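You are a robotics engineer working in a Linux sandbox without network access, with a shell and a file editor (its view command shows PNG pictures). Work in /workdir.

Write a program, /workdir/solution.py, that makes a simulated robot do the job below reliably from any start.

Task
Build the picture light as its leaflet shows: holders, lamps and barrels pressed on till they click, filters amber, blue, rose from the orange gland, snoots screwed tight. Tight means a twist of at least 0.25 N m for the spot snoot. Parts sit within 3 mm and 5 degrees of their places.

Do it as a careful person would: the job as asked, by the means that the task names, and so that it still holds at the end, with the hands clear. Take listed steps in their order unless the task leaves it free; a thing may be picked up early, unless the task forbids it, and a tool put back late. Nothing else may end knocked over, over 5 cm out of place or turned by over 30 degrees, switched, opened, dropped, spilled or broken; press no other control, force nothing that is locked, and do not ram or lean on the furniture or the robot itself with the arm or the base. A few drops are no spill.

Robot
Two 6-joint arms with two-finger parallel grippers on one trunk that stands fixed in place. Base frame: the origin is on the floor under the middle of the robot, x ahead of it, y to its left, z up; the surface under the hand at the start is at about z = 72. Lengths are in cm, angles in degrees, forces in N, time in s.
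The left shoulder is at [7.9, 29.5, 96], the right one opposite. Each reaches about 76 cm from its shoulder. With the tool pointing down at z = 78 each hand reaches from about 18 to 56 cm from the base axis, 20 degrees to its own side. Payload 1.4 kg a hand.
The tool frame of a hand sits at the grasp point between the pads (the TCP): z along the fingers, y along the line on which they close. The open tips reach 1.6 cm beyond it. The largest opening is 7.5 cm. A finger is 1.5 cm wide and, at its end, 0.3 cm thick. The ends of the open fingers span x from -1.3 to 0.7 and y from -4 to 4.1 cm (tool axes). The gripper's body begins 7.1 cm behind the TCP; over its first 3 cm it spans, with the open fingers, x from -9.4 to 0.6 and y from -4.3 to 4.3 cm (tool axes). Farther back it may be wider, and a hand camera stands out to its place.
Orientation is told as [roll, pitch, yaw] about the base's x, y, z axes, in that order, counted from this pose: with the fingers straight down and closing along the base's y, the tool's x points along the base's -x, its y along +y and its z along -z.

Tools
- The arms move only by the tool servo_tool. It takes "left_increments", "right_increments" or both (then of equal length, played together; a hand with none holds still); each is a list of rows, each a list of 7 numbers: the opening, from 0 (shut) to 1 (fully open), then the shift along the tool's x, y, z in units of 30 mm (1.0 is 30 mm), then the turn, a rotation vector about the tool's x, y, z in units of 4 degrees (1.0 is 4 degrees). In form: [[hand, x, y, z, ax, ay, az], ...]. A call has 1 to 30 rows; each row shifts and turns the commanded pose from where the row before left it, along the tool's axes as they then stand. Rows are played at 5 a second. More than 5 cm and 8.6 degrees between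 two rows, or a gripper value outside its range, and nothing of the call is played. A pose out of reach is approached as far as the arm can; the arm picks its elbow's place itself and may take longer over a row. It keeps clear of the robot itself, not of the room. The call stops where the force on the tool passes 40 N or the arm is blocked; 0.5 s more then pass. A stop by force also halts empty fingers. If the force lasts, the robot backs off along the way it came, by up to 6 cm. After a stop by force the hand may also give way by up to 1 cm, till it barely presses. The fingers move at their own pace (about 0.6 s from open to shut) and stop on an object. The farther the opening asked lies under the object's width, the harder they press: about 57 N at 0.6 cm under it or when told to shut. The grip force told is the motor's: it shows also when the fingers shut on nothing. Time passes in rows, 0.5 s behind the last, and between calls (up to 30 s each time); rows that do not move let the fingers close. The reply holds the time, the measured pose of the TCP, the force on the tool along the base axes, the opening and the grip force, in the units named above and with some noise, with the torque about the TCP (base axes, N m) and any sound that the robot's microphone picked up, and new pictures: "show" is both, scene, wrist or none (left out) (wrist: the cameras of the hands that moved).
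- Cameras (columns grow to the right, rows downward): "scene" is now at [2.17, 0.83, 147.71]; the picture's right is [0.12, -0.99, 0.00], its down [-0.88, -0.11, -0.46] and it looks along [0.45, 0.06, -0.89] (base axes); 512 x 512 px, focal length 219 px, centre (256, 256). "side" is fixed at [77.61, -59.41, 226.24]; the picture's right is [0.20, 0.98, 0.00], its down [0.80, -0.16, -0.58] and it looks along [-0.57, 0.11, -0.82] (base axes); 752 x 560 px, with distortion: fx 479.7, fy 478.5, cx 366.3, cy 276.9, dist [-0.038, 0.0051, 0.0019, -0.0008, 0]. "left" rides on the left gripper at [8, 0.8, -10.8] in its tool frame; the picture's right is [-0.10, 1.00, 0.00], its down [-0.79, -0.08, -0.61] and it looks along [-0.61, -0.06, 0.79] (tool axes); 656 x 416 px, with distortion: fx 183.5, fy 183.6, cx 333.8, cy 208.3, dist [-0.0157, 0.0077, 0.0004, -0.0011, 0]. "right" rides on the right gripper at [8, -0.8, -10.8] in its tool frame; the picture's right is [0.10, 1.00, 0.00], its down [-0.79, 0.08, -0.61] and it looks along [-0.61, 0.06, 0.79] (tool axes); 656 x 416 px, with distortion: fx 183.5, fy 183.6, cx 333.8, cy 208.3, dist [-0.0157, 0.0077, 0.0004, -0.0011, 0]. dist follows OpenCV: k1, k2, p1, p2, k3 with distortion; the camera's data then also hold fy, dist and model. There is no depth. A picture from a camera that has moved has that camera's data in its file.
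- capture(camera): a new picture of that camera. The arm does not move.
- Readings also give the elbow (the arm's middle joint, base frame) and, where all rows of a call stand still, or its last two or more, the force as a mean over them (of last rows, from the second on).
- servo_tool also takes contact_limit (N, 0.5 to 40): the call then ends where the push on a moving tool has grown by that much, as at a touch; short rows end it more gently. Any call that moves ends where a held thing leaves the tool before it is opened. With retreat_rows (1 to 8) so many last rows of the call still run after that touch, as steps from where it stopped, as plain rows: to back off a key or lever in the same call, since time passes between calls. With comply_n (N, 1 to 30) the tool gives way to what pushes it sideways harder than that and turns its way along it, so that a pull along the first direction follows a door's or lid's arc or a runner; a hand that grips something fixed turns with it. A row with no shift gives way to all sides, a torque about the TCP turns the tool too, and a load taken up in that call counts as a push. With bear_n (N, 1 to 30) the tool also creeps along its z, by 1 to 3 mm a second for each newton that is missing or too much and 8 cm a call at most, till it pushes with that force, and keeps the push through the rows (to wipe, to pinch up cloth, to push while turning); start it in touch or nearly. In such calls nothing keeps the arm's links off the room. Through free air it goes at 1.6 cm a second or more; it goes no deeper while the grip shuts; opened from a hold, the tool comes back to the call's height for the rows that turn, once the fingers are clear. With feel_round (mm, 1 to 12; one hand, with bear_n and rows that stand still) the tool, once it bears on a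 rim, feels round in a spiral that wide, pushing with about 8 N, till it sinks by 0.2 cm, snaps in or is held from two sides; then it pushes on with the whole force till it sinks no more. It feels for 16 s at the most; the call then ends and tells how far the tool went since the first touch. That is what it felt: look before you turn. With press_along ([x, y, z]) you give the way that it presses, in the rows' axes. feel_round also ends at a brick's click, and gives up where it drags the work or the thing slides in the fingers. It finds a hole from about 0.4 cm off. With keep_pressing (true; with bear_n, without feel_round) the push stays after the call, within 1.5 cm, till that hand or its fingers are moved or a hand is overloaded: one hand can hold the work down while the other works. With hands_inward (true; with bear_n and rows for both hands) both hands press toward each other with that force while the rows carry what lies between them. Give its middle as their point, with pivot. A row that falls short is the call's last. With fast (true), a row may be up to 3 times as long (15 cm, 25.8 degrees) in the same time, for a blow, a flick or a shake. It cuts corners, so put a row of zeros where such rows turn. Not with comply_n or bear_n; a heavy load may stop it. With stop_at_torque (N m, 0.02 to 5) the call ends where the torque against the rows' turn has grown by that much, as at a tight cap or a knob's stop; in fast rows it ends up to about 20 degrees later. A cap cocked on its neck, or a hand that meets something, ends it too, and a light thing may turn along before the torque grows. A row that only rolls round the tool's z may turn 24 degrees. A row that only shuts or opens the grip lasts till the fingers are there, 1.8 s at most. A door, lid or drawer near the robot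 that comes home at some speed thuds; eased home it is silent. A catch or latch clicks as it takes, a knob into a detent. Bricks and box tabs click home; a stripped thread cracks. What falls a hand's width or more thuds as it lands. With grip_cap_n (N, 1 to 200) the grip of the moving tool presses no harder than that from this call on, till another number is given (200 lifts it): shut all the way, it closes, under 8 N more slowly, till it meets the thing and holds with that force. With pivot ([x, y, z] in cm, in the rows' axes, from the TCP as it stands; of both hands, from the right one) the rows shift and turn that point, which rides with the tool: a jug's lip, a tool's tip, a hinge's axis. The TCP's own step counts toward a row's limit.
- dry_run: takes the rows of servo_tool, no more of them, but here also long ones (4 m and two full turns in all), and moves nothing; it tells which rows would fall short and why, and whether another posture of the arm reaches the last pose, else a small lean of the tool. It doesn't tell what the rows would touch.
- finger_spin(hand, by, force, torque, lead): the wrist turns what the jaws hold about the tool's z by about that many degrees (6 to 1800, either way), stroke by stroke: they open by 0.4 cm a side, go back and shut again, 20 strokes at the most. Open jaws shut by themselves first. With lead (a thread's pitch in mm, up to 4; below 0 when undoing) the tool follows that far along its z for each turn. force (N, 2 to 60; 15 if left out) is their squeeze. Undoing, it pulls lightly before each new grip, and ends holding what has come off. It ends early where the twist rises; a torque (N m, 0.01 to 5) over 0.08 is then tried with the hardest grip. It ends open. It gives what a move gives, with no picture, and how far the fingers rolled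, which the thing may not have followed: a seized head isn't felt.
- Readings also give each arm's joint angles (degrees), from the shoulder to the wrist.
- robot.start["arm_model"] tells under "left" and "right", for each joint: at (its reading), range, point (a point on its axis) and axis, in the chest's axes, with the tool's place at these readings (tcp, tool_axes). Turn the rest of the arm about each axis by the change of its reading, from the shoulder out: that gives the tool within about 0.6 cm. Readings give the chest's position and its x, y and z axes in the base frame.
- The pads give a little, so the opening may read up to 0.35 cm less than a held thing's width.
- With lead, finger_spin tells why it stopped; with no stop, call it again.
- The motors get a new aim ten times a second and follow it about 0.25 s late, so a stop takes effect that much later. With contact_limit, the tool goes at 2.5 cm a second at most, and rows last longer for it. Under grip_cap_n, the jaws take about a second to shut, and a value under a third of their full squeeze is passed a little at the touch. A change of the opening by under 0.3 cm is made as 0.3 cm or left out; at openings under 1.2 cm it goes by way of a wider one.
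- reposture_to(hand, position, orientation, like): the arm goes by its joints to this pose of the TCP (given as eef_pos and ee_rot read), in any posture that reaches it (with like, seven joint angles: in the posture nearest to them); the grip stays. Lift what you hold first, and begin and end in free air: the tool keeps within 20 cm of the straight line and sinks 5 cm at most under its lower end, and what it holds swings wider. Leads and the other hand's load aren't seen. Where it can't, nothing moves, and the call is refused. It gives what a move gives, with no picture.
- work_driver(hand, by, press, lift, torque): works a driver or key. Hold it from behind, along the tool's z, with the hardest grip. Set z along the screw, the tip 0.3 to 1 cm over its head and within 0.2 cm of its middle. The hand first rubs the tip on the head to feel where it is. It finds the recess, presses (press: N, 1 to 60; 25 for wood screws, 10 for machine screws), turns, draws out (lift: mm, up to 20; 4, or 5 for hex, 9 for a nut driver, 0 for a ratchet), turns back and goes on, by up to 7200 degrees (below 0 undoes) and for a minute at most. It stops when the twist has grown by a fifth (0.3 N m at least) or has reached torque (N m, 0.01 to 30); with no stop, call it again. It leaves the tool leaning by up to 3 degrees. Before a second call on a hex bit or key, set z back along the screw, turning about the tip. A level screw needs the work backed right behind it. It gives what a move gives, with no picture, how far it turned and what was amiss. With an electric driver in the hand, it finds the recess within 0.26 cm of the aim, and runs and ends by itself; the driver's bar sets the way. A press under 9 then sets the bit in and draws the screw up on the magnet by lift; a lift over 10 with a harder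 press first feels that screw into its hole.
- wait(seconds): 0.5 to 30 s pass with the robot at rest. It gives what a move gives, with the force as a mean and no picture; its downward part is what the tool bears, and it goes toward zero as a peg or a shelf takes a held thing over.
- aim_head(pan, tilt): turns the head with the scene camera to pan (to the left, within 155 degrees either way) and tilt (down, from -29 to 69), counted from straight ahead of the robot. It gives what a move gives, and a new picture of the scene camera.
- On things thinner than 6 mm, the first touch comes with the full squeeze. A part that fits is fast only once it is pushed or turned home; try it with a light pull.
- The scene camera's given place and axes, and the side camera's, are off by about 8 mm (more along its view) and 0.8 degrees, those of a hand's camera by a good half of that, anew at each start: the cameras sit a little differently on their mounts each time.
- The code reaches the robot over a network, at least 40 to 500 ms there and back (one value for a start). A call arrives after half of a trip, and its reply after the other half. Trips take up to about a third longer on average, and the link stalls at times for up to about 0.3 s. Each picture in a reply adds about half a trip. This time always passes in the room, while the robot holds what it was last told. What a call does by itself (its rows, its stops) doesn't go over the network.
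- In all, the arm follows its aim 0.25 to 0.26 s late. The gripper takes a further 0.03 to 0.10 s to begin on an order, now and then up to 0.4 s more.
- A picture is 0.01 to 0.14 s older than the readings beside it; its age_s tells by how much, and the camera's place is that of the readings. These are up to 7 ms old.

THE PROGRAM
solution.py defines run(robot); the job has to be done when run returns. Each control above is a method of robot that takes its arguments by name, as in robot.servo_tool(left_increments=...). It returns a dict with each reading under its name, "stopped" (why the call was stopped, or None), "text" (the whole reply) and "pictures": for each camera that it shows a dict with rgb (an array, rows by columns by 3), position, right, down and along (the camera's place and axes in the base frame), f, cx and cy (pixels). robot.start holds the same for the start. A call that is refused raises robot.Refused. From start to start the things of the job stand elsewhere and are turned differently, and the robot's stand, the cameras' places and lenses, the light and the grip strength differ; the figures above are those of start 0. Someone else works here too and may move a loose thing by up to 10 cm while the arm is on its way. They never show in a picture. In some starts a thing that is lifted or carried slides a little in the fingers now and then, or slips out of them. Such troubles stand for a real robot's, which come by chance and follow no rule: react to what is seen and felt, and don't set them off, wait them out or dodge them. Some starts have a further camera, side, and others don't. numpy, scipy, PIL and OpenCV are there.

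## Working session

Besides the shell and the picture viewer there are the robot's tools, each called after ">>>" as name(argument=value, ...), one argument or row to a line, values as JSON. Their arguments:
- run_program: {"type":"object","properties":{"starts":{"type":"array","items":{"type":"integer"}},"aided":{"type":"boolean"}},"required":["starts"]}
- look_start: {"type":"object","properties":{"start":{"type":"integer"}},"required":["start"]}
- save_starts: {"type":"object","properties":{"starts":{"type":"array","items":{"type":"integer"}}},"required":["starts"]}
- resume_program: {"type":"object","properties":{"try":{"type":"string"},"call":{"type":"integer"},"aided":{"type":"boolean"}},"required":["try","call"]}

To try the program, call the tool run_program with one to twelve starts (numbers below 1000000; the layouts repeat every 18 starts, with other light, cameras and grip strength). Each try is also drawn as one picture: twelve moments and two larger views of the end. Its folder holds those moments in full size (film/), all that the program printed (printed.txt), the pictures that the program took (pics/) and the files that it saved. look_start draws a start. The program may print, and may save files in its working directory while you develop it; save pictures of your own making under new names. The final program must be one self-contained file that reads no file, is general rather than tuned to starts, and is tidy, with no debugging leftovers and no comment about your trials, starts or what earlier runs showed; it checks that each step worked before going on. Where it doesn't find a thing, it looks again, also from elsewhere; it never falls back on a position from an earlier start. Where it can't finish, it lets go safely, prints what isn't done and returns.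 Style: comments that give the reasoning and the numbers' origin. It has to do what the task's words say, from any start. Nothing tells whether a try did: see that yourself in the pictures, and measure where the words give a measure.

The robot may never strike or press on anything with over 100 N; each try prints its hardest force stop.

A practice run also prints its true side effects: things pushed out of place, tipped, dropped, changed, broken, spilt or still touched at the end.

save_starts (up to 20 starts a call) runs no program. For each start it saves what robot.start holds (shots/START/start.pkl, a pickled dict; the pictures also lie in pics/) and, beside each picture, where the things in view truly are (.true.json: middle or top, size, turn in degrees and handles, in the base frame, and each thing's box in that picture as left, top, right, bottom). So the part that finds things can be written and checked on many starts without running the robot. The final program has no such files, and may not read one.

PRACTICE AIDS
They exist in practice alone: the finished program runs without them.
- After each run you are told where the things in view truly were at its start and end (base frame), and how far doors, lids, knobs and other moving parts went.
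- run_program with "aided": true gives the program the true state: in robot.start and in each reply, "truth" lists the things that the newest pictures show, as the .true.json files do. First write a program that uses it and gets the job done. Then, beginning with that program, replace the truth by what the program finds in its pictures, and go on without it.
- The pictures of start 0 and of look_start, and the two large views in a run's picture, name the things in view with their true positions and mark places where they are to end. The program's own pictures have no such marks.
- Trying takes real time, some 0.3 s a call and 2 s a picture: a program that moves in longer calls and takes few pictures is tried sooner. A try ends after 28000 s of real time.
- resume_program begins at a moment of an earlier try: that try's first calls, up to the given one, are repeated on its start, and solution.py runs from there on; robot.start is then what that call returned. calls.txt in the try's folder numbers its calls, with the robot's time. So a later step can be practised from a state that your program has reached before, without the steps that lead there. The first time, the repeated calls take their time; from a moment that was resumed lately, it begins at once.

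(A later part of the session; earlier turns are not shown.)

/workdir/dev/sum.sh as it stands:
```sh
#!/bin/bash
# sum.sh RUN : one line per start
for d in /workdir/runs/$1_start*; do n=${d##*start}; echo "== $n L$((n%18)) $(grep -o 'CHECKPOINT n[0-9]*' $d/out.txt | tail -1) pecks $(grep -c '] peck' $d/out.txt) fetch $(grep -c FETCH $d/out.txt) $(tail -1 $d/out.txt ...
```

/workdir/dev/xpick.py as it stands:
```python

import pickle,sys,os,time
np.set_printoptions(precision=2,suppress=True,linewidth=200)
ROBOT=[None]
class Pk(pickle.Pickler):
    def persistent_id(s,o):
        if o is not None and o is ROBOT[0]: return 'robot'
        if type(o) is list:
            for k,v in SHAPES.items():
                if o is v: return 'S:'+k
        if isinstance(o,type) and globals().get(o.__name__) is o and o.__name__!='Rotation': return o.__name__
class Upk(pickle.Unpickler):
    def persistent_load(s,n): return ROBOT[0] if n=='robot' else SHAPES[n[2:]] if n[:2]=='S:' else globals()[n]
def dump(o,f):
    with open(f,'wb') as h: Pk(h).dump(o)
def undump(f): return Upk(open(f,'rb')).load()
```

```bash
cd /workdir; cat dev/src/82_find.py dev/src/90_main.py
```

```text
# ---------------------------------------------------------------------------
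# Finding the parts, however they lie
# ---------------------------------------------------------------------------

# Where, within some 3 cm, the things next to the board's right end stand in its frame.
NEIGHBOURS = {"feeder": (59, 13, 0), "stamp": (54.5, -2.5, 0), "pastels": (54.5, -13.5, 0)}
# A true part's edges match by 0.55 to 0.9. A wrong guess's stay under 0.5, or under 0.6 where
# another part lies.
FOUND, SURE = 0.53, 0.62


def floor_under(bench, points):
    """The height of the table, the board or a rack at these places."""
    eye = np.array([40, 0, 5000.0])
    rays = unit(points.reshape(-1, 3) - eye)
    return (eye[2] + cast(eye, rays, [bench.table, bench.board])[0] * rays[:, 2]).reshape(points.shape[:-1])


def best_views(views, point, count):
    """The views that show this point best: near, and clear of the picture's border and the hand."""
    def shows(view):
        corners = point + 3 * np.array([X, -X, Y, -Y, Z])
        return (view.inside(view.pixels(corners), 4).all()
                and np.isinf(cast(view.eye, unit(corners - view.eye), [view.hand])[0]).mean() > 0.7)

    return list(islice(filter(shows, sorted(views, key=lambda view: np.linalg.norm(view.eye - point))), count))


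def best_guesses(views, guesses, others, shifts):
    """Each guessed thing at the shift that suits it best, with its score; the best first."""
    scored = []
    for guess in guesses:
        scores = edge_match(views, guess, others, shifts)
        scored.append((scores.max(), guess.at(shifted(guess.frame, shifts[scores.argmax()]))))
    return sorted(scored, key=lambda pair: -pair[0])


def find_neighbours(bench, views):
    for kind, place in NEIGHBOURS.items():
        guesses = [Thing(kind, bench.board.frame @ pose(place, turn(2, yaw))) for yaw in range(-9, 10, 3)]
        near, others = best_views(views, guesses[0].middle, 4), [Thing("desk", bench.board.frame), *bench.scene()]
        score, thing = best_guesses(near, guesses, others, lattice(4, 0.2))[0]
        note("neighbour", kind, round(score, 2), (inverse(bench.board.frame) @ thing.frame)[:2, 3])
        bench.neighbours.append(thing if score > 0.3 else guesses[3])


def find_gland(bench, views):
    """The slots' numbers, counted from the orange gland."""
    scores = []
    for yaw in (0, 180):
        gland = Thing("gland", bench.bar.frame @ pose(rotation=turn(2, yaw)))
        scores.append(edge_match(best_views(views, gland.middle, 8), gland, bench.scene(), lattice(0.3, 0.1)).max())
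    note("gland", np.round(scores, 2))
    if max(scores) < min(scores) + 0.2:
        raise Trouble("the orange gland does not show")
    return [0, 1, 2] if scores[0] > scores[1] else [2, 1, 0]


def novelty(view, things):
    """For every other pixel: 1 where something hides the floor, 0 where not, nan where none is expected."""
    tones = view.tones[::2, ::2]
    pixels = 2.0 * np.stack(np.meshgrid(*map(np.arange, tones.shape[1::-1])), -1).reshape(-1, 2)
    paints = cast(view.eye, view.rays(pixels), [*things, view.hand])[1].reshape(tones.shape[:2])
    result = np.full(paints.shape, np.nan, np.float32)
    for paint, likes in {WOOD: [WOOD], RACK: [RACK], TABLE: [TABLE, MAT], MAT: [TABLE, MAT]}.items():
        usual = [np.median(tones[paints == like], 0) for like in likes if np.sum(paints == like) > 100]
        if usual:
            change = tones[paints == paint] - np.array(usual)[:, None]
            light = change.mean(-1)
            # Shadows may halve the light, but they keep the hue.
            hue = np.linalg.norm(change - light[..., None], axis=-1)
            result[paints == paint] = np.clip(np.max([hue / 0.1, light / 0.2, -light / 0.35], 0).min(0) - 1, 0, 1)
    return result


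def candidates(bench, views, near=None):
    """Places where the floor is hidden from all sides by something unknown, the clearest first."""
    local = np.stack(np.meshgrid(np.arange(-47, 57, 0.5), np.arange(-24, 25, 0.5), [0], indexing="ij"), -1)[:, :, 0]
    ground = apply(bench.board.frame, local)
    ground[..., 2] = floor_under(bench, ground)
    points = np.concatenate([ground + height * Z for height in (0.8, 1.8, 3, 4.2)])
    votes, weights = np.zeros((2, *points.shape[:2]))
    things = [Thing("desk", bench.board.frame), *bench.scene(bench.table)]
    for view in views:
        pixels = view.pixels(points)
        values = cv2.remap(novelty(view, things), (pixels / 2).astype(np.float32), None, cv2.INTER_LINEAR)
        weight = (view.inside(pixels, 2) & np.isfinite(values)) * (30 / np.linalg.norm(points - view.eye, axis=-1))**2
        votes, weights = votes + weight * np.nan_to_num(values), weights + weight
    shares = np.max([cv2.GaussianBlur(layer, (0, 0), 1.8) for layer in np.split(votes / (weights + 0.2), 4)], 0)
    # A part is a blob of a few cm, where the table's edge is a line and clutter a field.
    shares -= 0.7 * np.maximum(*(cv2.morphologyEx(shares, cv2.MORPH_OPEN, np.ones(size)) for size in ((25, 1), (1, 25))))
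    shares *= clearance((ground + 1.5 * Z)[..., None, :], bench.scene(bench.table, bench.board)) > 1
    shares *= near is None or np.linalg.norm(ground[..., :2] - near[:2], axis=-1) < 15
    places = []
    while shares.max() > 0.17:
        cell = np.unravel_index(shares.argmax(), shares.shape)
        places.append(ground[cell])
        shares = shares * (np.linalg.norm(ground - ground[cell], axis=-1) > 3.5)
    return places


def attitudes(kind, toppled):
    """The poses in which a part may lie over the origin: standing, or also toppled or half off the board."""
    rests = [(tilt, roll) for tilt, roll, _ in RESTS[kind]] + [(20, 0)] * (kind not in KEYED)
    poses = []
    for tilt, roll in rests if toppled else rests[:1]:
        step = 360 if tilt % 180 == 0 and kind != "holder" else 45 if tilt == 20 else 15
        for direction in np.arange(0, 180 if tilt % 180 == 0 else 360, step):
            poses.append(pose(rotation=turn(2, direction)) @ resting(kind, tilt, roll))
    return poses


def laid_flat(bench, part):
    """The part's pose in the nearest of its ways to rest on a level floor."""
    axis, middle = part.frame[:3, 2], part.middle
    miss = min((tilt - angle_between(axis, Z) for tilt, _, _ in RESTS[part.kind]), key=abs)
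    frame = pose(middle, from_vector(miss * unit(np.cross(Z, axis)))) @ pose(-middle) @ part.frame
    corners = apply(frame, part.corners)
    floors = floor_under(bench, corners[corners[:, 2] < corners[:, 2].min() + 0.3])
    return shifted(frame, (np.percentile(floors, 70) - corners[:, 2].min()) * Z)


def tipped(bench, part, frame):
    """The part's pose when it stands with one side on a step of the floor and the other below it."""
    points = outline(part.solids, 0.25)
    for _ in range(3):
        middle, corners = part.at(frame).middle, apply(frame, points)
        floors, levers = floor_under(bench, corners), corners[:, :2] - middle[:2]
        # The lowest place for its weight, put a little to the low side, with no corner under the floor.
        downhill = -unit((floors - floors.mean()) @ levers)
        rise, *slopes = linprog([1, *(0.8 * downhill)], -np.c_[np.ones(len(levers)), levers], corners[:, 2] - floors,
                                bounds=[(None, None), (-0.3, 0.3), (-0.3, 0.3)]).x
        frame = pose(middle + rise * Z, from_vector(np.degrees([slopes[1], -slopes[0], 0]))) @ pose(-middle) @ frame
    return frame


def settle(bench, views, part, others):
    """Fit the part to the views, by preference in a pose that the floor explains. Returns its score."""
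    fit_things(views, [part], others, (0.5, 0.5, 0.3, 6, 6, 8), (4, 3, 2, 1.5))
    guesses = [part.at(laid_flat(bench, part))]
    standing = abs(guesses[0].frame[2, 2]) > 0.9
    if standing and part.kind not in KEYED:
        frame = tipped(bench, part, guesses[0].frame)
        guesses += [part.at(frame)] * int(abs(frame[2, 2]) < 0.99)
    for guess in guesses:
        fit_things(views, [guess], others, LYING[:2] + (0.1,) + LYING[3:], (4, 3, 2, 1.5))
    # A picture may be off by 2 mm. An outline tells little of a standing part's tilt.
    guesses = [part, *(guess for guess in guesses if np.linalg.norm(guess.middle - part.middle) < 1)]
    scores = np.array([edge_match(views, guess, others, lattice(0.2, 0.1), apart=True)[0] for guess in guesses])
    scores[1:] += 0.12 if standing else 0.04
    part.frame = guesses[scores.argmax()].frame
    return scores.max() - (0.12 if standing else 0.04) * (scores.argmax() > 0)


def identify(bench, views, place, toppled, hints=()):
    """The missing part that fits best near this place, and how well."""
    views, others = best_views(views, place + 2 * Z, 6), [Thing("desk", bench.board.frame), *bench.scene()]
    shifts = lattice(2.7 if toppled else 2, 0.225)
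    floors = np.unique(floor_under(bench, place + shifts).round(1))
    shifts = np.concatenate([shifts + (floor - place[2]) * Z for floor in floors])
    guesses = [Thing(kind, shifted(attitude, place), FAR_SHAPES[kind])
               for kind in set(bench.missing) for attitude in attitudes(kind, toppled)]
    best = best_guesses(views[:3], guesses, others, shifts)[:5 if toppled else 2]
    parts = [*hints, *(part for score, part in best if score > 0.3)]
    fits = [(settle(bench, views, part, others), part) for part in parts if len(views) > 1]
    return max((fit for fit in fits if clearance(fit[1].middle[None], bench.scene(bench.board)) > 0.8),
               key=lambda fit: fit[0], default=(0, None))


def fitted(bench, views):
    views = list(filter(None, views))
    for view in views:
        fit_camera(view, [bench.bar, bench.board], bench.scene())
    return views


def views_of(bench, place, distance):
    """Pictures of the place from three sides, by the nearer free hand."""
    arm = min(bench.arms, key=lambda arm: np.linalg.norm(place - arm.base[:3, 3]) + 100 * bool(arm.held))
    out = heading(place - arm.base[:3, 3])
    return fitted(bench, (bench.look_at(arm, place, distance, lean, out + yaw) for lean, yaw in ((0, -70), (25, 0), (0, 70))))


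def find_parts(bench, views, near=None):
    """Add to the loose parts those of the missing ones that these views lead to."""
    for place in candidates(bench, views, near):
        score, part = identify(bench, views, place, False)
        if score > SURE and angle_between(part.frame[:3, 2], Z) < 2:
            bench.loose.append(Thing(part.kind, part.frame))
    # What does not plainly stand upright is looked at from close by.
    places, looked = candidates(bench, views, near)[:48] if bench.missing else [], []
    for first in range(0, len(places), 6):
        guesses = [identify(bench, views, place, True) for place in places[first:first + 6]]
        for score, guess in sorted(guesses, key=lambda fit: -fit[0]):
            if score < 0.47 or not bench.missing or clearance(guess.middle[None], bench.loose + looked) < 0.8:
                continue
            place = np.r_[guess.middle[:2], floor_under(bench, guess.middle)]
            hints = [guess.at(guess.frame)] * (guess.kind in bench.missing)
            close, part = identify(bench, views_of(bench, guess.middle, 19) + views, place, True, hints)
            note("lying?", place, round(score, 2), guess.kind, round(close, 2), part and (part.kind, int(angle_between(part.frame[:3, 2], Z))))
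            looked.append(guess)
            if close > FOUND:
                bench.loose.append(Thing(part.kind, part.frame))


def on_socket(bench, views, kind, slot):
    """A part of this kind as it would lie on or in its socket, and how well the views show it there."""
    guesses = [Thing(kind, shifted(seat_of(bench, kind, slot), share * KINDS[kind].entry * Z)) for share in (0, 0.5, 1)]
    part = best_guesses(views, guesses, bench.scene(), lattice(1, 0.1))[0][1]
    fit_things(views, [part], bench.scene(), (0.3, 0.3, 0.3, 3, 3, 3), (3, 2, 1.5))
    return edge_match(views, part, bench.scene(), lattice(0.1, 0.1), apart=True)[0], part


def find_bar_again(bench):
    """Look for a bar that has been moved by up to 10 cm."""
    views = list(filter(None, views_of(bench, bench.bar.middle, 30)))
    before = bench.bar.frame
    if not views or find_bar(bench, views, 10.5) < 0.35:
        bench.bar.frame = before
        raise Trouble("the bar was not found again")
    bench.bar_lost = False


def find_again(bench, kind, slots, aslant):
    """Look for a missing part: first round its last known place, then everywhere."""
    count, near = bench.missing.count(kind), bench.last_place
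    if near is not None:
        views = views_of(bench, np.r_[near[:2], BOARD_TOP + 3], 27)
        for slot in slots:
            score, part = on_socket(bench, views, kind, slot)
            note("on socket?", slot, round(score, 2))
            if score > SURE and kind in bench.missing:
                bench.loose.append(part)
        find_parts(bench, views, near)
    if bench.missing.count(kind) == count:
        find_parts(bench, fitted(bench, overview(bench, aslant)))


# ---------------------------------------------------------------------------
# The job
# ---------------------------------------------------------------------------

EASY = 4  # up to this cost, no better way is looked for


def back_off(bench):
    """After trouble: learn whether the hands still hold their parts, and raise them."""
    for arm in bench.arms:
        arm.failed, arm.task = arm.failed + [arm.task] * (arm.task is not None), None
        if arm.held and abs(arm.state.width - arm.held.hold.width) > 0.5:
            bench.last_place, arm.held = arm.tool[:3, 3], None
        if not arm.held and arm.state.grip > 5:
            arm.grip(arm.state.width + 2)
        if arm_room(arm, arm.joints, arm.state.width, bench.scene(), enough=6) < 5:
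            with suppress(Trouble):
                arm.follow(arm.line_to(shifted(arm.tool, APPROACH * Z)), 1.0, contact_limit=25)


class Stage:
    """One step of the leaflet: a part of this kind goes on at each of the slots."""

    def __init__(self, bench, kind, slots):
        self.bench, self.kind, self.all_slots = bench, kind, slots
        self.plan, self.spare, self.troubles = None, {}, 0

    @property
    def slots(self):
        return [slot for slot in self.all_slots if self.kind not in self.bench.stations[slot]]

    @property
    def unfinished(self):
        stations = self.bench.stations
        return [slot for slot in self.all_slots if slot in self.slots or not stations[slot][self.kind].fast]

    def fetch(self, plan):
        """Take up the part of this plan."""
        cost, arm, hold, grip = plan.first_grasp()
        if cost > EASY:
            plan.allow_stops()
            cost, arm, hold, grip = plan.first_grasp()
        note("FETCH", self.kind, plan.part.middle, "tilt", int(angle_between(plan.part.frame[:3, 2], Z)), "slot", plan.slot, arm.side, "cost", round(cost, 1), "lean", lean_of(grip).round(), "width", hold.width)
        if cost == np.inf:
            self.bench.lose(plan.part)
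            raise Trouble(f"no hand can get at the {self.kind}")
        self.plan = plan
        # A part that is found at its place again and again is there, though it shows badly.
        take(self.bench, arm, plan.part, hold, grip, 0.42 - 0.04 * self.troubles)

    def choose(self):
        """Share out the parts among the slots, and begin with the easiest."""
        parts = [part for part in self.bench.loose if part.kind == self.kind]
        plans = [{slot: Plan(self.bench, part, slot) for slot in self.slots} for part in parts]
        costs = [{slot: min(plan.first_grasp()[0], 12) for slot, plan in own.items()} for own in plans]
        totals = {slots: sum(own[slot] for own, slot in zip(costs, slots)) for slots in permutations(self.slots, len(parts))}
        best = min(totals, key=totals.get)
        k = min(range(len(parts)), key=lambda k: costs[k][best[k]])
        self.spare = {slot: min(total for slots, total in totals.items() if slots[k] == slot) - costs[k][slot]
                      for slot in self.slots}
        return plans[k][best[k]]

    def best_seat(self, arm, keyed):
        """The cost, slot and turn with which the held part is best mounted, minding the other parts."""
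        seats = [(*(values[0] for values in seat_costs(self.bench, arm, self.kind, slot, arm.held.grip[None], keyed)), slot)
                 for slot in self.slots]
        return min(seats, key=lambda seat: seat[0] + self.spare[seat[2]])

    def set_aside(self, arm, limit=np.inf):
        """Put the held part down, unless that costs more than the limit."""
        cost, frame = self.plan.best_stop(arm)
        note("stop?", round(cost, 1), round(limit, 1), frame[:3, 3], int(angle_between(frame[:3, 2], Z)))
        if cost < limit:
            put_down(self.bench, arm, frame)
        return cost < limit

    def deliver(self, arm):
        """Mount the held part, or put it down where it can be taken better."""
        bench, part = self.bench, arm.held
        cost, spin, slot = self.best_seat(arm, self.kind == "holder")
        cost = cost if part.hold is self.plan.hold and part.tries < 2 else np.inf
        if cost > EASY and self.set_aside(arm, cost):
            return
        if cost == np.inf:
            raise Trouble(f"the {self.kind} can be neither mounted nor put down")
        part.tries += 1
        if self.kind == "lamp":
            see_plug(bench, arm)
            if self.best_seat(arm, True)[0] > cost + STANDING_BY:
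                # With its pins in a holder's slot it stands safely, to be taken from another side.
                mounting = Mounting(bench, arm, slot, spin)
                mounting.enter(fix=False)
                part.frame = shifted(mounting.seat, KINDS["lamp"].entry * Z)
                bench.loose.append(part)
                let_go(arm)
                return
            cost, spin, slot = self.best_seat(arm, True)
        note("MOUNT", self.kind, slot, "cost", round(cost, 1), "spin", spin)
        mounting = Mounting(bench, arm, slot, spin)
        mounting.enter()
        part.frame, part.fast, part.turned = mounting.seat, self.kind in CLICKING, 0
        bench.stations[slot][self.kind] = part
        let_go(arm)

    def finish(self, slot):
        """Screw a snoot tight, or see that a filter lies in its barrel; if not, it is mounted anew."""
        bench, station = self.bench, self.bench.stations[slot]
        if self.kind == "snoot":
            if not Screwing(bench, slot).tighten():
                bench.loose.append(station.pop("snoot"))
                raise Trouble("the snoot did not take its thread")
            return
        views = views_of(bench, station[self.kind].middle, 17)
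        del station[self.kind]
        fit_things(views, list(station.values()), bench.scene(), (0.12, 0.12, 0.04, 1.5, 1.5, 1.5), (4, 3, 2, 1.5),
                   station["holder"].frame @ pose(0.6 * Z))
        score, part = on_socket(bench, views, self.kind, slot)
        off = inverse(station["barrel"].frame @ pose(FILTER.seat * Z)) @ part.frame
        note("filter", round(score, 2), off[:3, 3], angle_between(off[:3, 2], Z).round(1))
        part.fast = score > FOUND and np.linalg.norm(off[:3, 3]) < 0.25 and angle_between(off[:3, 2], Z) < 4
        if part.fast:
            station[self.kind] = part
            return
        bench.loose += [part] * int(score > FOUND)
        bench.last_place = part.middle
        raise Trouble(f"the {self.kind} filter does not lie in its barrel")

    def step(self):
        bench = self.bench
        holding = [arm for arm in bench.arms if arm.held]
        placed = [slot for slot in self.unfinished if slot not in self.slots]
        if bench.bar_lost:
            find_bar_again(bench)
        elif holding:
            self.deliver(holding[0])
        elif placed:
            self.finish(placed[0])
        elif self.kind in bench.missing and (bench.last_place is not None or bench.missing.count(self.kind) == len(self.slots)):
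            find_again(bench, self.kind, self.slots, (0, 40, -40)[self.troubles % 3])
            bench.last_place = None
            if bench.missing.count(self.kind) == len(self.slots):
                raise Trouble(f"no {self.kind} was found")
        else:
            self.fetch(self.choose())

    def carry_out(self):
        for _ in range(20 * len(self.all_slots)):
            if not self.unfinished or self.troubles > 3 + 2 * len(self.all_slots):
                break
            try:
                self.step()
            except Trouble as trouble:
                note("TROUBLE", trouble)
                self.troubles += 1
                back_off(self.bench)
            after_step(self)
        return not self.unfinished


def clear_behind(bench):
    """Bring forward the parts that the growing light would put out of reach."""
    def ease(part):
        hold = KINDS[part.kind].hold
        return handling(bench, part, part.frame[None], grips_of(part.kind, hold), hold).min()

    for part in [part for part in bench.loose if part.kind != "holder"]:
        now = ease(part)
        for slot, station in enumerate(bench.stations):
            for kind in list(KINDS)[:list(KINDS).index(part.kind) + 1]:
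                station[kind] = Thing(kind, seat_of(bench, kind, slot))
        later = ease(part)
        bench.stations = [{}, {}, {}]
        if later > max(now + 2, EASY):
            stage = Stage(bench, part.kind, [])
            try:
                stage.fetch(Plan(bench, part, None))
            except Trouble:
                back_off(bench)
            empty_hands(stage)


def empty_hands(stage):
    """Put down what a hand holds: at a good place if that works, else wherever it comes to rest."""
    for arm in stage.bench.arms:
        for _ in range(3):
            try:
                if arm.held:
                    stage.set_aside(arm)
            except Trouble:
                back_off(stage.bench)


def prepare(bench):
    """Find everything; returns the leaflet's steps."""
    TAG[0] = "cal"
    views = calibrate(bench)
    TAG[0] = "survey"
    survey(bench, views)
    TAG[0] = "close"; pickle.dump(bench.calibration.numbers, open("cal.pkl", "wb"))
    order = find_gland(bench, views)
    find_neighbours(bench, views)
    find_parts(bench, views)
    if bench.missing:
        find_parts(bench, fitted(bench, overview(bench, 40)) + views)
    TAG[0] = None; compare(bench); checkpoint("found", order)
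    return order


def stages_for(bench, order):
    return [Stage(bench, kind, [order[FILTERS.index(kind)]] if kind in FILTERS else order) for kind in KINDS]
```

```bash
cd /workdir; cat dev/xdo.py dev/xbase.py dev/mk.sh
```

```text
def fetch1(B,kind,slot):
    G=holds(kind);best=[]
    for p in B.loose:
        if p.kind==kind and p.frame[2,2]>.99:
            pl=Plan(B,p,slot,G);c=pl.picks();best.append((c.min(),len(best),pl,*np.unravel_index(c.argmin(),c.shape)))
    c,_,pl,k,g=min(best);arm=B.arms[k];p=pl.part;note('FETCH',kind,arm.side,p.frame[:3,3],'cost',round(c,1),'lean',lean_of(G[g]))
    arm.opening=pick_opening(kind);B.travel(arm,backward(arm.base,shifted(p.frame@inverse(G[g]),APPROACH*Z)))
    v=look_round(B,arm);f=p.frame.copy();q=fit_things([v],[p],B.scene(),LYING[:5]+(LYING[5] if kind in KEYED else .01,),(8,6,4,3,2,1.5));note('seen',round(q,2),p.frame[:3,3]-f[:3,3],to_vector(p.frame[:3,:3]@f[:3,:3].T))
    take(B,arm,p,G[g])
    if kind=='lamp': see_plug(B,arm)
    c,t=seat_costs(B,arm,kind,slot,p.grip[None]);note('seat cost',c,t)
    return Mounting(B,arm,slot,t[0])
def done(B,M):
    p=M.arm.held;p.frame=M.seat;B.stations[M.slot][p.kind]=p;let_go(M.arm);r=M.arm.robot.capture(camera=M.arm.side);note('TRUTH',truth_near(r,p.frame[:3,3]))
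def tr(arm,c):
    r=arm.reply;o=''
    for t in r.get('truth',[]):
        if t['name']=='ceiling bar' or (NAMES.get(t['name']) in('snoot','barrel','holder') and np.hypot(*(np.array(t['centre'][:2])-c[:2]))<2): o+=' %s%.1f y%.0f'%(t['name'][-3:],t['centre'][2],t['yaw'])
    return o
def about(c,deg,tool): return pose(c)@pose(rotation=turn(2,deg))@pose(-c)@tool
def twist(arm,c):
    s=arm.state;return s.torque[2]+np.cross(arm.tool[:3,3]-c,s.force)[2]/100
def truth_all(B):
    T={}
    for e in LOG:
        for t in e['rep'].get('truth',[]): T[(t['name'],tuple(np.round(np.array(t['centre'])/1.5)))]=t
    T=list(T.values());b=[t for t in T if t['name']=='ceiling bar'][-1]
    M=B.bar.frame@pose(rotation=turn(2,180*(b['yaw']>0)))@inverse(pose([*b['centre'][:2],BOARD_TOP],turn(2,b['yaw']))@pose([.9,0,0]))
    return [(NAMES[t['name']],apply(M,np.array([t['centre']]))[0],t.get('tilt') or 0,t['yaw']) for t in T if t['name'] in NAMES]
def compare(B):
    T=truth_all(B);o=[]
    for p in B.loose:
        k,c,t,y=min(T,key=lambda t:np.linalg.norm(t[1]-p.middle));e=np.linalg.norm(c-p.middle);dt=angle_between(p.frame[:3,2],Z)-t
        if k!=p.kind or e>.4 or abs(dt)>2 or t>5: o.append('%s%s t%d e%.1f dt%.0f'%('' if k==p.kind else 'WRONG ',p.kind,t,e,dt))
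    note('RESULT',' | '.join(o),'MISSING',B.missing)
LIMIT=2400
def after_step(stage):
    if NOW[0]>LIMIT: raise RuntimeError('dev time limit')
    B=stage.bench;n=sum(p.fast for p in B.built)
    if not any(a.held for a in B.arms) and n!=getattr(B,'nck',0):
        B.nck=n;checkpoint('n%d'%n,B.order)
def job(robot,B,order,upto=7):
    if order is None: order=prepare(B)
    B.order=order
    if RESUME:
        for a in B.arms: a.forget_aim()
    if not B.built: clear_behind(B)
    for st in stages_for(B,order)[:upto]:
        if not st.carry_out(): note('GAVE UP',st.kind);empty_hands(st);return
    for a in B.arms: B.clear_away(a)
    note('ALL DONE')
Bench.last_place=None;Arm.clicks=0
Arm.task=None;Arm.failed=[]
Bench.bar_lost=False
def _ga(s,n):
    if n=='friction': s.friction=FRICTION.copy();return s.friction
    raise AttributeError(n)
Arm.__getattr__=_ga
LOG=[];BENCH=[None];TAG=[None];CALL0=[0];NOW=[0.]
def note(*a): print('[%d %.0fs]'%(CALL0[0]+len(LOG)-1,NOW[0]),*a,file=OUT[0],flush=True)
OUT=[sys.stdout]
class Spy:
    def __init__(s,r): s.r=r;s.start=r.start;s.Refused=r.Refused;LOG.append(dict(fn='start',kw={},rep=dict(r.start),aim={},tag=None))
    def __getattr__(s,n):
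        if n.startswith('__'): raise AttributeError(n)
        def f(**kw):
            rep=getattr(s.r,n)(**kw);B=BENCH[0];NOW[0]=rep.get('time_s',NOW[0])
            LOG.append(dict(fn=n,kw=kw,rep=dict(rep),aim={a.side:None if a.aim is None else a.aim.copy() for a in B.arms} if B else {},tag=TAG[0]))
            if n=='capture' and B:
                LOG[-1]['state']=dict(base={a.side:a.base.copy() for a in B.arms},errors={a.side:a.errors.copy() for a in B.arms},held={a.side:(a.held.kind,a.held.grip.copy()) for a in B.arms if a.held},
                    things=[(t.kind,t.frame.copy()) for t in B.scene(B.table)],nbuilt=len(B.built))
            for l in rep['text'].split('\n'):
                if n!='dry_run' and l.strip() and not l.startswith(('left','right','chest','head','time_s','picture','taken','stops so far')): note('  |',n,l[:300])
            return rep
        return f
def checkpoint(name,state=None):
    n=CALL0[0]+len(LOG)-1;dump((n,BENCH[0],state),name+'.ck');note('CHECKPOINT',name,'call',n)
_Bench=Bench.__init__
def _init(s,robot): _Bench(s,robot);BENCH[0]=s
Bench.__init__=_init
_run=globals().get('run')
def run(robot):
    OUT[0]=open('out.txt','w');t0=time.time()
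    robot=ROBOT[0]=Spy(robot);state=None
    try:
        if 'main' not in globals(): return _run(robot)
        if RESUME:
            CALL0[0],B,state=undump('/workdir/runs/'+RESUME+'.ck');BENCH[0]=B
            for a in B.arms: a.read(robot.start)
        else: B=Bench(robot)
        main(robot,B,state)
    except Exception:
        import traceback;traceback.print_exc(file=OUT[0])
    finally: note('real',round(time.time()-t0),'cpu',round(time.process_time()));pickle.dump(LOG,open('log.pkl','wb'));OUT[0].flush()
RESUME=None
NAMES={'lamp holder':'holder','spot lamp':'lamp','spot barrel':'barrel','spot snoot':'snoot','rose filter':'rose','blue filter':'blue','amber filter':'amber'}
def truth_parts(B):
    T={}
    for e in LOG:
        for t in e['rep'].get('truth',[]): T[(t['name'],tuple(t['centre']))]=t
    T=list(T.values());b=[t for t in T if t['name']=='ceiling bar'][0];P=[]
    M=B.bar.frame@pose(rotation=turn(2,180*(b['yaw']>0)))@inverse(pose([*b['centre'][:2],BOARD_TOP],turn(2,b['yaw']))@pose([.9,0,0]))
    for t in T:
        if t['name'] in NAMES:
            p=Thing(NAMES[t['name']],pose(rotation=turn(2,t['yaw'])@turn(0,t['tilt'] or 0)));p.frame=M@shifted(p.frame,np.array(t['centre'])-p.middle);P.append(p)
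            if not t['tilt']: p.frame[2,3]=BOARD_TOP
    return P
def truth_near(rep,at,r=3.5,kind=None):
    return ' '.join('%s%s y%.0f t%s'%(t['name'][-6:],t['centre'],t['yaw'],t.get('tilt')) for t in rep.get('truth',[]) if 'yaw' in t and ((t['name']=='ceiling bar' and not kind) or np.hypot(*(np.array(t['centre'][:2])-at[:2]))<r) and (not kind or NAMES.get(t['name']) in (kind,KINDS[kind].socket)))
#!/bin/bash
(cat /workdir/dev/src/*.py /workdir/dev/xpick.py /workdir/dev/xbase.py; cat) > /workdir/solution.py
python3 -m pyflakes /workdir/solution.py 2>/dev/null | grep -i undefined; python3 -m py_compile /workdir/solution.py
```

```bash
cd /workdir; dev/sum.sh 040 130 30 | cut -c1-170 | head -170
```

```text
== 45 L9 CHECKPOINT n2 pecks 3 fetch 10 [403 1116s] real 2620 cpu 546
[102 195s] RESULT holder t180 e0.2 dt-0 MISSING []
[153 311s] TROUBLE the holder is not where it was
[322 745s] TROUBLE stopped in row 5 (right hand): the arm was blocked; the commanded pose is now the measured one
[327 762s] TROUBLE the bar is not where it was
[337 780s] TROUBLE the bar was not found again
[338 817s]   | servo_tool heard: pop
[347 831s] TROUBLE the bar was not found again
[357 883s] TROUBLE the bar was not found again
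[366 929s] TROUBLE the bar was not found again
[375 975s] TROUBLE the bar was not found again
[384 1021s] TROUBLE the bar was not found again
[393 1067s] TROUBLE the bar was not found again
[393 1067s] GAVE UP holder
== 46 L10 CHECKPOINT n1 pecks 4 fetch 5 [383 833s] real 2175 cpu 471
[175 319s] RESULT snoot t0 e0.4 dt0 | barrel t20 e0.4 dt-2 | holder t68 e0.2 dt-0 | holder t68 e0.3 dt-0 MISSING ['lamp']
[243 475s] TROUBLE stopped in row 5 (right hand): the arm was blocked; the commanded pose is now the measured one
[259 516s] TROUBLE stopped in row 5 (right hand): the arm was blocked; the commanded pose is now the measured one
[295 600s] TROUBLE stopped in row 5 (right hand): the arm was blocked; the commanded pose is now the measured one
[301 616s] TROUBLE something lies under the holder
[309 629s] TROUBLE stopped in row 8 (right hand): the force on the tool changed by as much as was asked; the commanded pose now li
[315 640s] TROUBLE something lies under the holder
[321 652s] TROUBLE something lies under the holder
[343 693s] TROUBLE the bar is not where it was
[353 716s] TROUBLE the bar was not found again
[357 757s] TROUBLE the bar was not found again
[357 757s] GAVE UP holder
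== 47 L11 CHECKPOINT n2 pecks 4 fetch 10 [605 1294s] real 2968 cpu 822
[91 141s] RESULT holder t68 e0.4 dt-0 MISSING []
[185 342s] TROUBLE stopped in row 5 (right hand): the arm was blocked; the commanded pose is now the measured one
[205 399s] TROUBLE stopped in row 6 (right hand): the held thing left the tool; the commanded pose is now the measured one
[262 546s] TROUBLE stopped in row 5 (left hand): the held thing left the tool; the commanded pose is now the measured one
[339 708s] TROUBLE no holder was found
[384 785s] TROUBLE no holder was found
[430 858s] TROUBLE no holder was found
[503 1018s] TROUBLE the bar is not where it was
[518 1068s] TROUBLE the holder does not show in the fingers
[535 1104s] TROUBLE the holder is not where it was
[602 1291s]   | servo_tool heard: thud
[604 1292s] TROUBLE stopped in row 6 (right hand): the held thing left the tool; the commanded pose is now the measured one
[605 1294s] GAVE UP holder
== 48 L12 CHECKPOINT n13 pecks 92 fetch 17 [1189 2428s] real 5238 cpu 503
[164 348s] RESULT snoot t20 e0.3 dt0 | holder t180 e0.3 dt-0 MISSING []
[220 461s] TROUBLE stopped in row 5 (right hand): the arm was blocked; the commanded pose is now the measured one
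[258 563s] TROUBLE no clear way leads there
[465 1006s] TROUBLE stopped in row 5 (left hand): the arm was blocked; the commanded pose is now the measured one
[603 1262s] TROUBLE a straight way leaves the arm's reach
[681 1399s] TROUBLE the blue filter does not lie in its barrel
[876 1747s] TROUBLE the snoot does not find its socket
[1188 2424s] TROUBLE the snoot does not find its socket
  File "solution.py", line 2433, in run
  File "solution.py", line 2511, in main
  File "solution.py", line 2500, in job
    if not st.carry_out(): note('GAVE UP',st.kind);empty_hands(st);return
  File "solution.py", line 2330, in carry_out
  File "solution.py", line 2489, in after_step
    if NOW[0]>LIMIT: raise RuntimeError('dev time limit')
RuntimeError: dev time limit
== 49 L13 CHECKPOINT n4 pecks 52 fetch 6 [499 928s] real 1913 cpu 207
[91 144s] RESULT holder t68 e0.3 dt-0 MISSING []
[367 703s] TROUBLE the lamp does not find its socket
[498 924s] TROUBLE the lamp does not find its socket
[499 928s] TROUBLE the lamp can be neither mounted nor put down
[499 928s] TROUBLE the lamp can be neither mounted nor put down
[499 928s] TROUBLE the lamp can be neither mounted nor put down
[499 928s] TROUBLE the lamp can be neither mounted nor put down
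[499 928s] TROUBLE the lamp can be neither mounted nor put down
[499 928s] TROUBLE the lamp can be neither mounted nor put down
[499 928s] TROUBLE the lamp can be neither mounted nor put down
[499 928s] TROUBLE the lamp can be neither mounted nor put down
[499 928s] GAVE UP lamp
== 50 L14 CHECKPOINT n3 pecks 30 fetch 5 [465 966s] real 2569 cpu 377
[111 206s] RESULT snoot t24 e0.3 dt-3 | holder t69 e0.3 dt-1 | lamp t68 e0.2 dt-0 MISSING []
[141 268s] TROUBLE stopped in row 5 (right hand): the arm was blocked; the commanded pose is now the measured one
[183 356s] TROUBLE stopped in row 5 (right hand): the arm was blocked; the commanded pose is now the measured one
[219 436s] TROUBLE stopped in row 5 (right hand): the arm was blocked; the commanded pose is now the measured one
[224 460s] TROUBLE the bar is not where it was
[234 474s] TROUBLE the bar was not found again
[244 516s] TROUBLE the bar was not found again
[246 555s]   | servo_tool heard: pop
[316 710s] TROUBLE a straight way leaves the arm's reach
[464 962s] TROUBLE the lamp does not find its socket
[465 966s] TROUBLE the lamp can be neither mounted nor put down
[465 966s] TROUBLE the lamp can be neither mounted nor put down
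[465 966s] TROUBLE the lamp can be neither mounted nor put down
[465 966s] TROUBLE the lamp can be neither mounted nor put down
[465 966s] TROUBLE the lamp can be neither mounted nor put down
[465 966s] TROUBLE the lamp can be neither mounted nor put down
[465 966s] TROUBLE the lamp can be neither mounted nor put down
[465 966s] TROUBLE the lamp can be neither mounted nor put down
[465 966s] GAVE UP lamp
== 51 L15 CHECKPOINT n2 pecks 7 fetch 6 [601 1223s] real 2832 cpu 793
[91 146s] RESULT holder t95 e0.4 dt-3 MISSING []
[153 292s] TROUBLE no clear way leads there
[217 443s] TROUBLE stopped in row 4 (right hand): the arm was blocked; the commanded pose is now the measured one
[239 494s] TROUBLE stopped in row 4 (right hand): the arm was blocked; the commanded pose is now the measured one
[260 534s] TROUBLE stopped in row 6 (left hand): the held thing left the tool; the commanded pose is now the measured one
[326 637s] TROUBLE no holder was found
[381 753s] TROUBLE no holder was found
[436 870s] TROUBLE no holder was found
[491 989s] TROUBLE no holder was found
[546 1106s] TROUBLE no holder was found
[601 1223s] TROUBLE no holder was found
[601 1223s] GAVE UP holder
== 52 L16 CHECKPOINT n2 pecks 4 fetch 11 [340 935s] real 2247 cpu 586
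[111 191s] RESULT holder t68 e0.4 dt-0 | snoot t24 e0.2 dt-1 MISSING []
[175 319s] TROUBLE stopped in row 5 (right hand): the arm was blocked; the commanded pose is now the measured one
[195 368s] TROUBLE no hand can get at the holder
[214 442s] TROUBLE no hand can get at the holder
[232 510s] TROUBLE no hand can get at the holder
[250 578s] TROUBLE no hand can get at the holder
[268 650s] TROUBLE no hand can get at the holder
[286 720s] TROUBLE no hand can get at the holder
[304 789s] TROUBLE no hand can get at the holder
[322 866s] TROUBLE no hand can get at the holder
[340 935s] TROUBLE no hand can get at the holder
[340 935s] GAVE UP holder
== 53 L17  pecks 2 fetch 2 [322 698s] real 2148 cpu 473
[175 340s] RESULT barrel t24 e0.2 dt-2 | holder t92 e0.3 dt0 | holder t92 e0.2 dt0 MISSING ['lamp']
[202 409s] TROUBLE stopped in row 5 (right hand): the arm was blocked; the commanded pose is now the measured one
[218 433s] TROUBLE stopped in row 5 (right hand): the arm was blocked; the commanded pose is now the measured one
[226 462s] TROUBLE stopped in row 13 (right hand): the force on the tool changed by as much as was asked; the commanded pose now l
[234 473s] TROUBLE stopped in row 4 (right hand): the force on the tool changed by as much as was asked; the commanded pose now li
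[237 480s]   | servo_tool heard: pop
[242 484s] TROUBLE stopped in row 7 (right hand): the force on the tool changed by as much as was asked; the commanded pose now li
[247 491s] TROUBLE something lies under the holder
[272 544s] TROUBLE the bar is not where it was
[281 555s] TROUBLE the bar was not found again
[290 597s] TROUBLE the bar was not found again
[299 638s] TROUBLE the bar was not found again
[299 638s] GAVE UP holder
```

```bash
cd /workdir; cat dev/lib.py dev/t41.py dev/t43.py dev/sub.py; cat dev/xpick.py
```

```text
import glob,os,sys,pickle
_d='/workdir/dev/src'
for _f in sorted(glob.glob(_d+'/*.py')): exec(compile(open(_f).read(),_f,'exec'))
exec(open('/workdir/dev/xpick.py').read())
note=lambda *a:None
def overlay(view,things,others=(),scale=3,crop=None,found=None,label=None):
    im=cv2.resize(view.rgb[...,::-1],None,fx=scale,fy=scale,interpolation=cv2.INTER_CUBIC)
    def dot(p,c):
        for x,y in (p+.5)*scale-.5: cv2.circle(im,(int(round(x*4)),int(round(y*4))),3,c,-1,cv2.LINE_8,2)
    for t in things:
        oth=[o for o in list(things)+list(others) if o is not t]
        if t.kind=='hand':
            for s in t.solids:
                for a,b in s.edge_ends: dot(np.clip(view.pixels(apply(t.frame,np.linspace(a,b,25))),-9,999),(255,255,0))
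            continue
        p,n,c=Edges.expected(view,t,oth,3.0)
        dot(view.pixels(apply(t.frame,p)),(0,255,0))
    for e in found or []: dot(e.targets,(0,0,255))
    if crop is not None:
        x0,y0,x1,y1=[int(c) for c in crop];P=300*scale
        im=cv2.copyMakeBorder(im,P,P,P,P,0)[P+y0*scale:P+y1*scale,P+x0*scale:P+x1*scale].copy()
    cv2.putText(im,str(getattr(view,'i','')) if label is None else label,(3,12),0,.45,(0,255,255))
    return im
def sheet(ims,cols,out='/workdir/dev/m.png'):
    h=max(i.shape[0] for i in ims);w=max(i.shape[1] for i in ims)
    W=np.zeros((h*((len(ims)+cols-1)//cols),w*cols,3),np.uint8)
    for k,i in enumerate(ims): W[k//cols*h:k//cols*h+i.shape[0],k%cols*w:k%cols*w+i.shape[1]]=i
    cv2.imwrite(out,W)
def load(run,tags=None):
    log=pickle.load(open(run+'/log.pkl','rb'))
    arms={s:ArmModel(s,log[0]['rep']) for s in('left','right')};V=[];last=None
    for i,e in enumerate(log):
        if 'left_eef_pos' in e['rep']: last=e
        if (tags is None or e.get('tag') in tags):
            for side,c in e['rep'].get('pictures',{}).items():
                if side in arms:
                    v=View(arms[side],c,State(side,arms[side].given_base,last['rep'],last['aim'].get(side)));v.i=i;v.last=last;v.entry=e;V.append(v)
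    return log,arms,V
def loadcal(run,tags=('cal','survey')):
    log,arms,V=load(run,tags);C=Calibration([arms['left'],arms['right']]);f=run+'/cal2.pkl'
    if not os.path.exists(f):
        x=pickle.load(open(run+'/cal.pkl','rb'))
        if len(x)==30:
            W=load(run,('cal','survey'))[2]
            for v in W: v.arm=arms[v.arm.side]
            C.begin([v for v in W if v.entry['tag']=='cal']);[v.place() for v in W];print(C.refine(W,(7,5,4,3,2,2,1.5),[C.bar,C.board]));x=C.numbers
        pickle.dump(x,open(f,'wb'))
    C.numbers=pickle.load(open(f,'rb'));C.cameras([],C.numbers);C.bar.frame,C.board.frame=flat_pose(C.numbers[36:39]),flat_pose(C.numbers[39:])
    for v in V:v.place()
    return log,C,V
def captures(run,start=None):
    """views of an experiment, each with .things and .held as the program had them before the picture"""
    run='/workdir/runs/'+run;log=pickle.load(open(run+'/log.pkl','rb'));st=pickle.load(open('/workdir/runs/'+start+'/log.pkl','rb'))[0]['rep'] if start else log[0]['rep'];V=[];last=None
    for i,e in enumerate(log):
        if 'left_eef_pos' in e['rep']: last=e
        if 'state' in e:
            side=e['kw']['camera'];S=e['state'];a=ArmModel(side,st);a.adopt(S['errors'][side]);a.base=S['base'][side]
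            v=View(a,e['rep']['pictures'][side],State(side,a.given_base,last['rep'],last['aim'].get(side)));v.i=i;v.entry=e;v.things=[Thing(k,f) for k,f in S['things']];v.held=a.held=None
            if side in S['held']: k,g=S['held'][side];v.held=a.held=Thing(k,v.tool@g);v.held.grip=g
            v.built=v.things[2:2+S['nbuilt']];V.append(v)
    return V
def around(v,p,r=45): c=v.pixels(np.array([p]))[0];return (c[0]-r,c[1]-r,c[0]+r,c[1]+r)
exec(open('/workdir/dev/lib.py').read())
run,start,c0=sys.argv[1],sys.argv[2],int(sys.argv[3]);V=captures(run,start if start!='-' else None);ims=[]
for c in map(int,sys.argv[4:]):
    v=min(V,key=lambda v:abs(v.i+c0-c));ims.append(overlay(v,[t for t in v.things if t.kind in KINDS or t.kind=='bar']+[v.held]*bool(v.held),v.things,scale=1,label=str(v.i+c0)))
sheet(ims,2)
exec(open('/workdir/dev/lib.py').read())
import re
rows=[]
for d in sorted(glob.glob('/workdir/runs/040_start*')):
    log=pickle.load(open(d+'/log.pkl','rb'));st=log[0]['rep'];A={s:ArmModel(s,st) for s in('left','right')}
    for i,e in enumerate(log):
        if e['fn']=='servo_tool':
            side='left' if 'left_increments' in e['kw'] else 'right';r=e['rep'];R=read_pose(r,side);aim=e['aim'][side];s=inverse(R)@aim
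            dp=np.linalg.norm(s[:3,3]);da=np.linalg.norm(to_vector(s[:3,:3]));b='blocked' in (r['stopped'] or '')
            if b or dp>4: rows.append((b,d[-2:],i,round(dp,1),round(da,1),np.round(backward(A[side].given_base,aim)-backward(A[side].given_base,R),0),np.round(r[side+'_contact_force']),'snap' in r['text'],(r['stopped'] or '')[11:16]))
for r in rows:
    if r[0]: print(*r[1:])
print('not blocked, largest');N=[r for r in rows if not r[0]]
for r in sorted(N,key=lambda r:-r[3])[:10]+sorted(N,key=lambda r:-r[4])[:8]: print(*r[1:])
def sub(p,*pairs):
    s=open('/workdir/dev/src/'+p).read()
    for a,b in pairs:
        assert a in s,(p,a); s=s.replace(a,b)
    open('/workdir/dev/src/'+p,'w').write(s)

import pickle,sys,os,time
np.set_printoptions(precision=2,suppress=True,linewidth=200)
ROBOT=[None]
class Pk(pickle.Pickler):
    def persistent_id(s,o):
        if o is not None and o is ROBOT[0]: return 'robot'
        if type(o) is list:
            for k,v in SHAPES.items():
                if o is v: return 'S:'+k
        if isinstance(o,type) and globals().get(o.__name__) is o and o.__name__!='Rotation': return o.__name__
class Upk(pickle.Unpickler):
    def persistent_load(s,n): return ROBOT[0] if n=='robot' else SHAPES[n[2:]] if n[:2]=='S:' else globals()[n]
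def dump(o,f):
    with open(f,'wb') as h: Pk(h).dump(o)
def undump(f): return Upk(open(f,'rb')).load()
```

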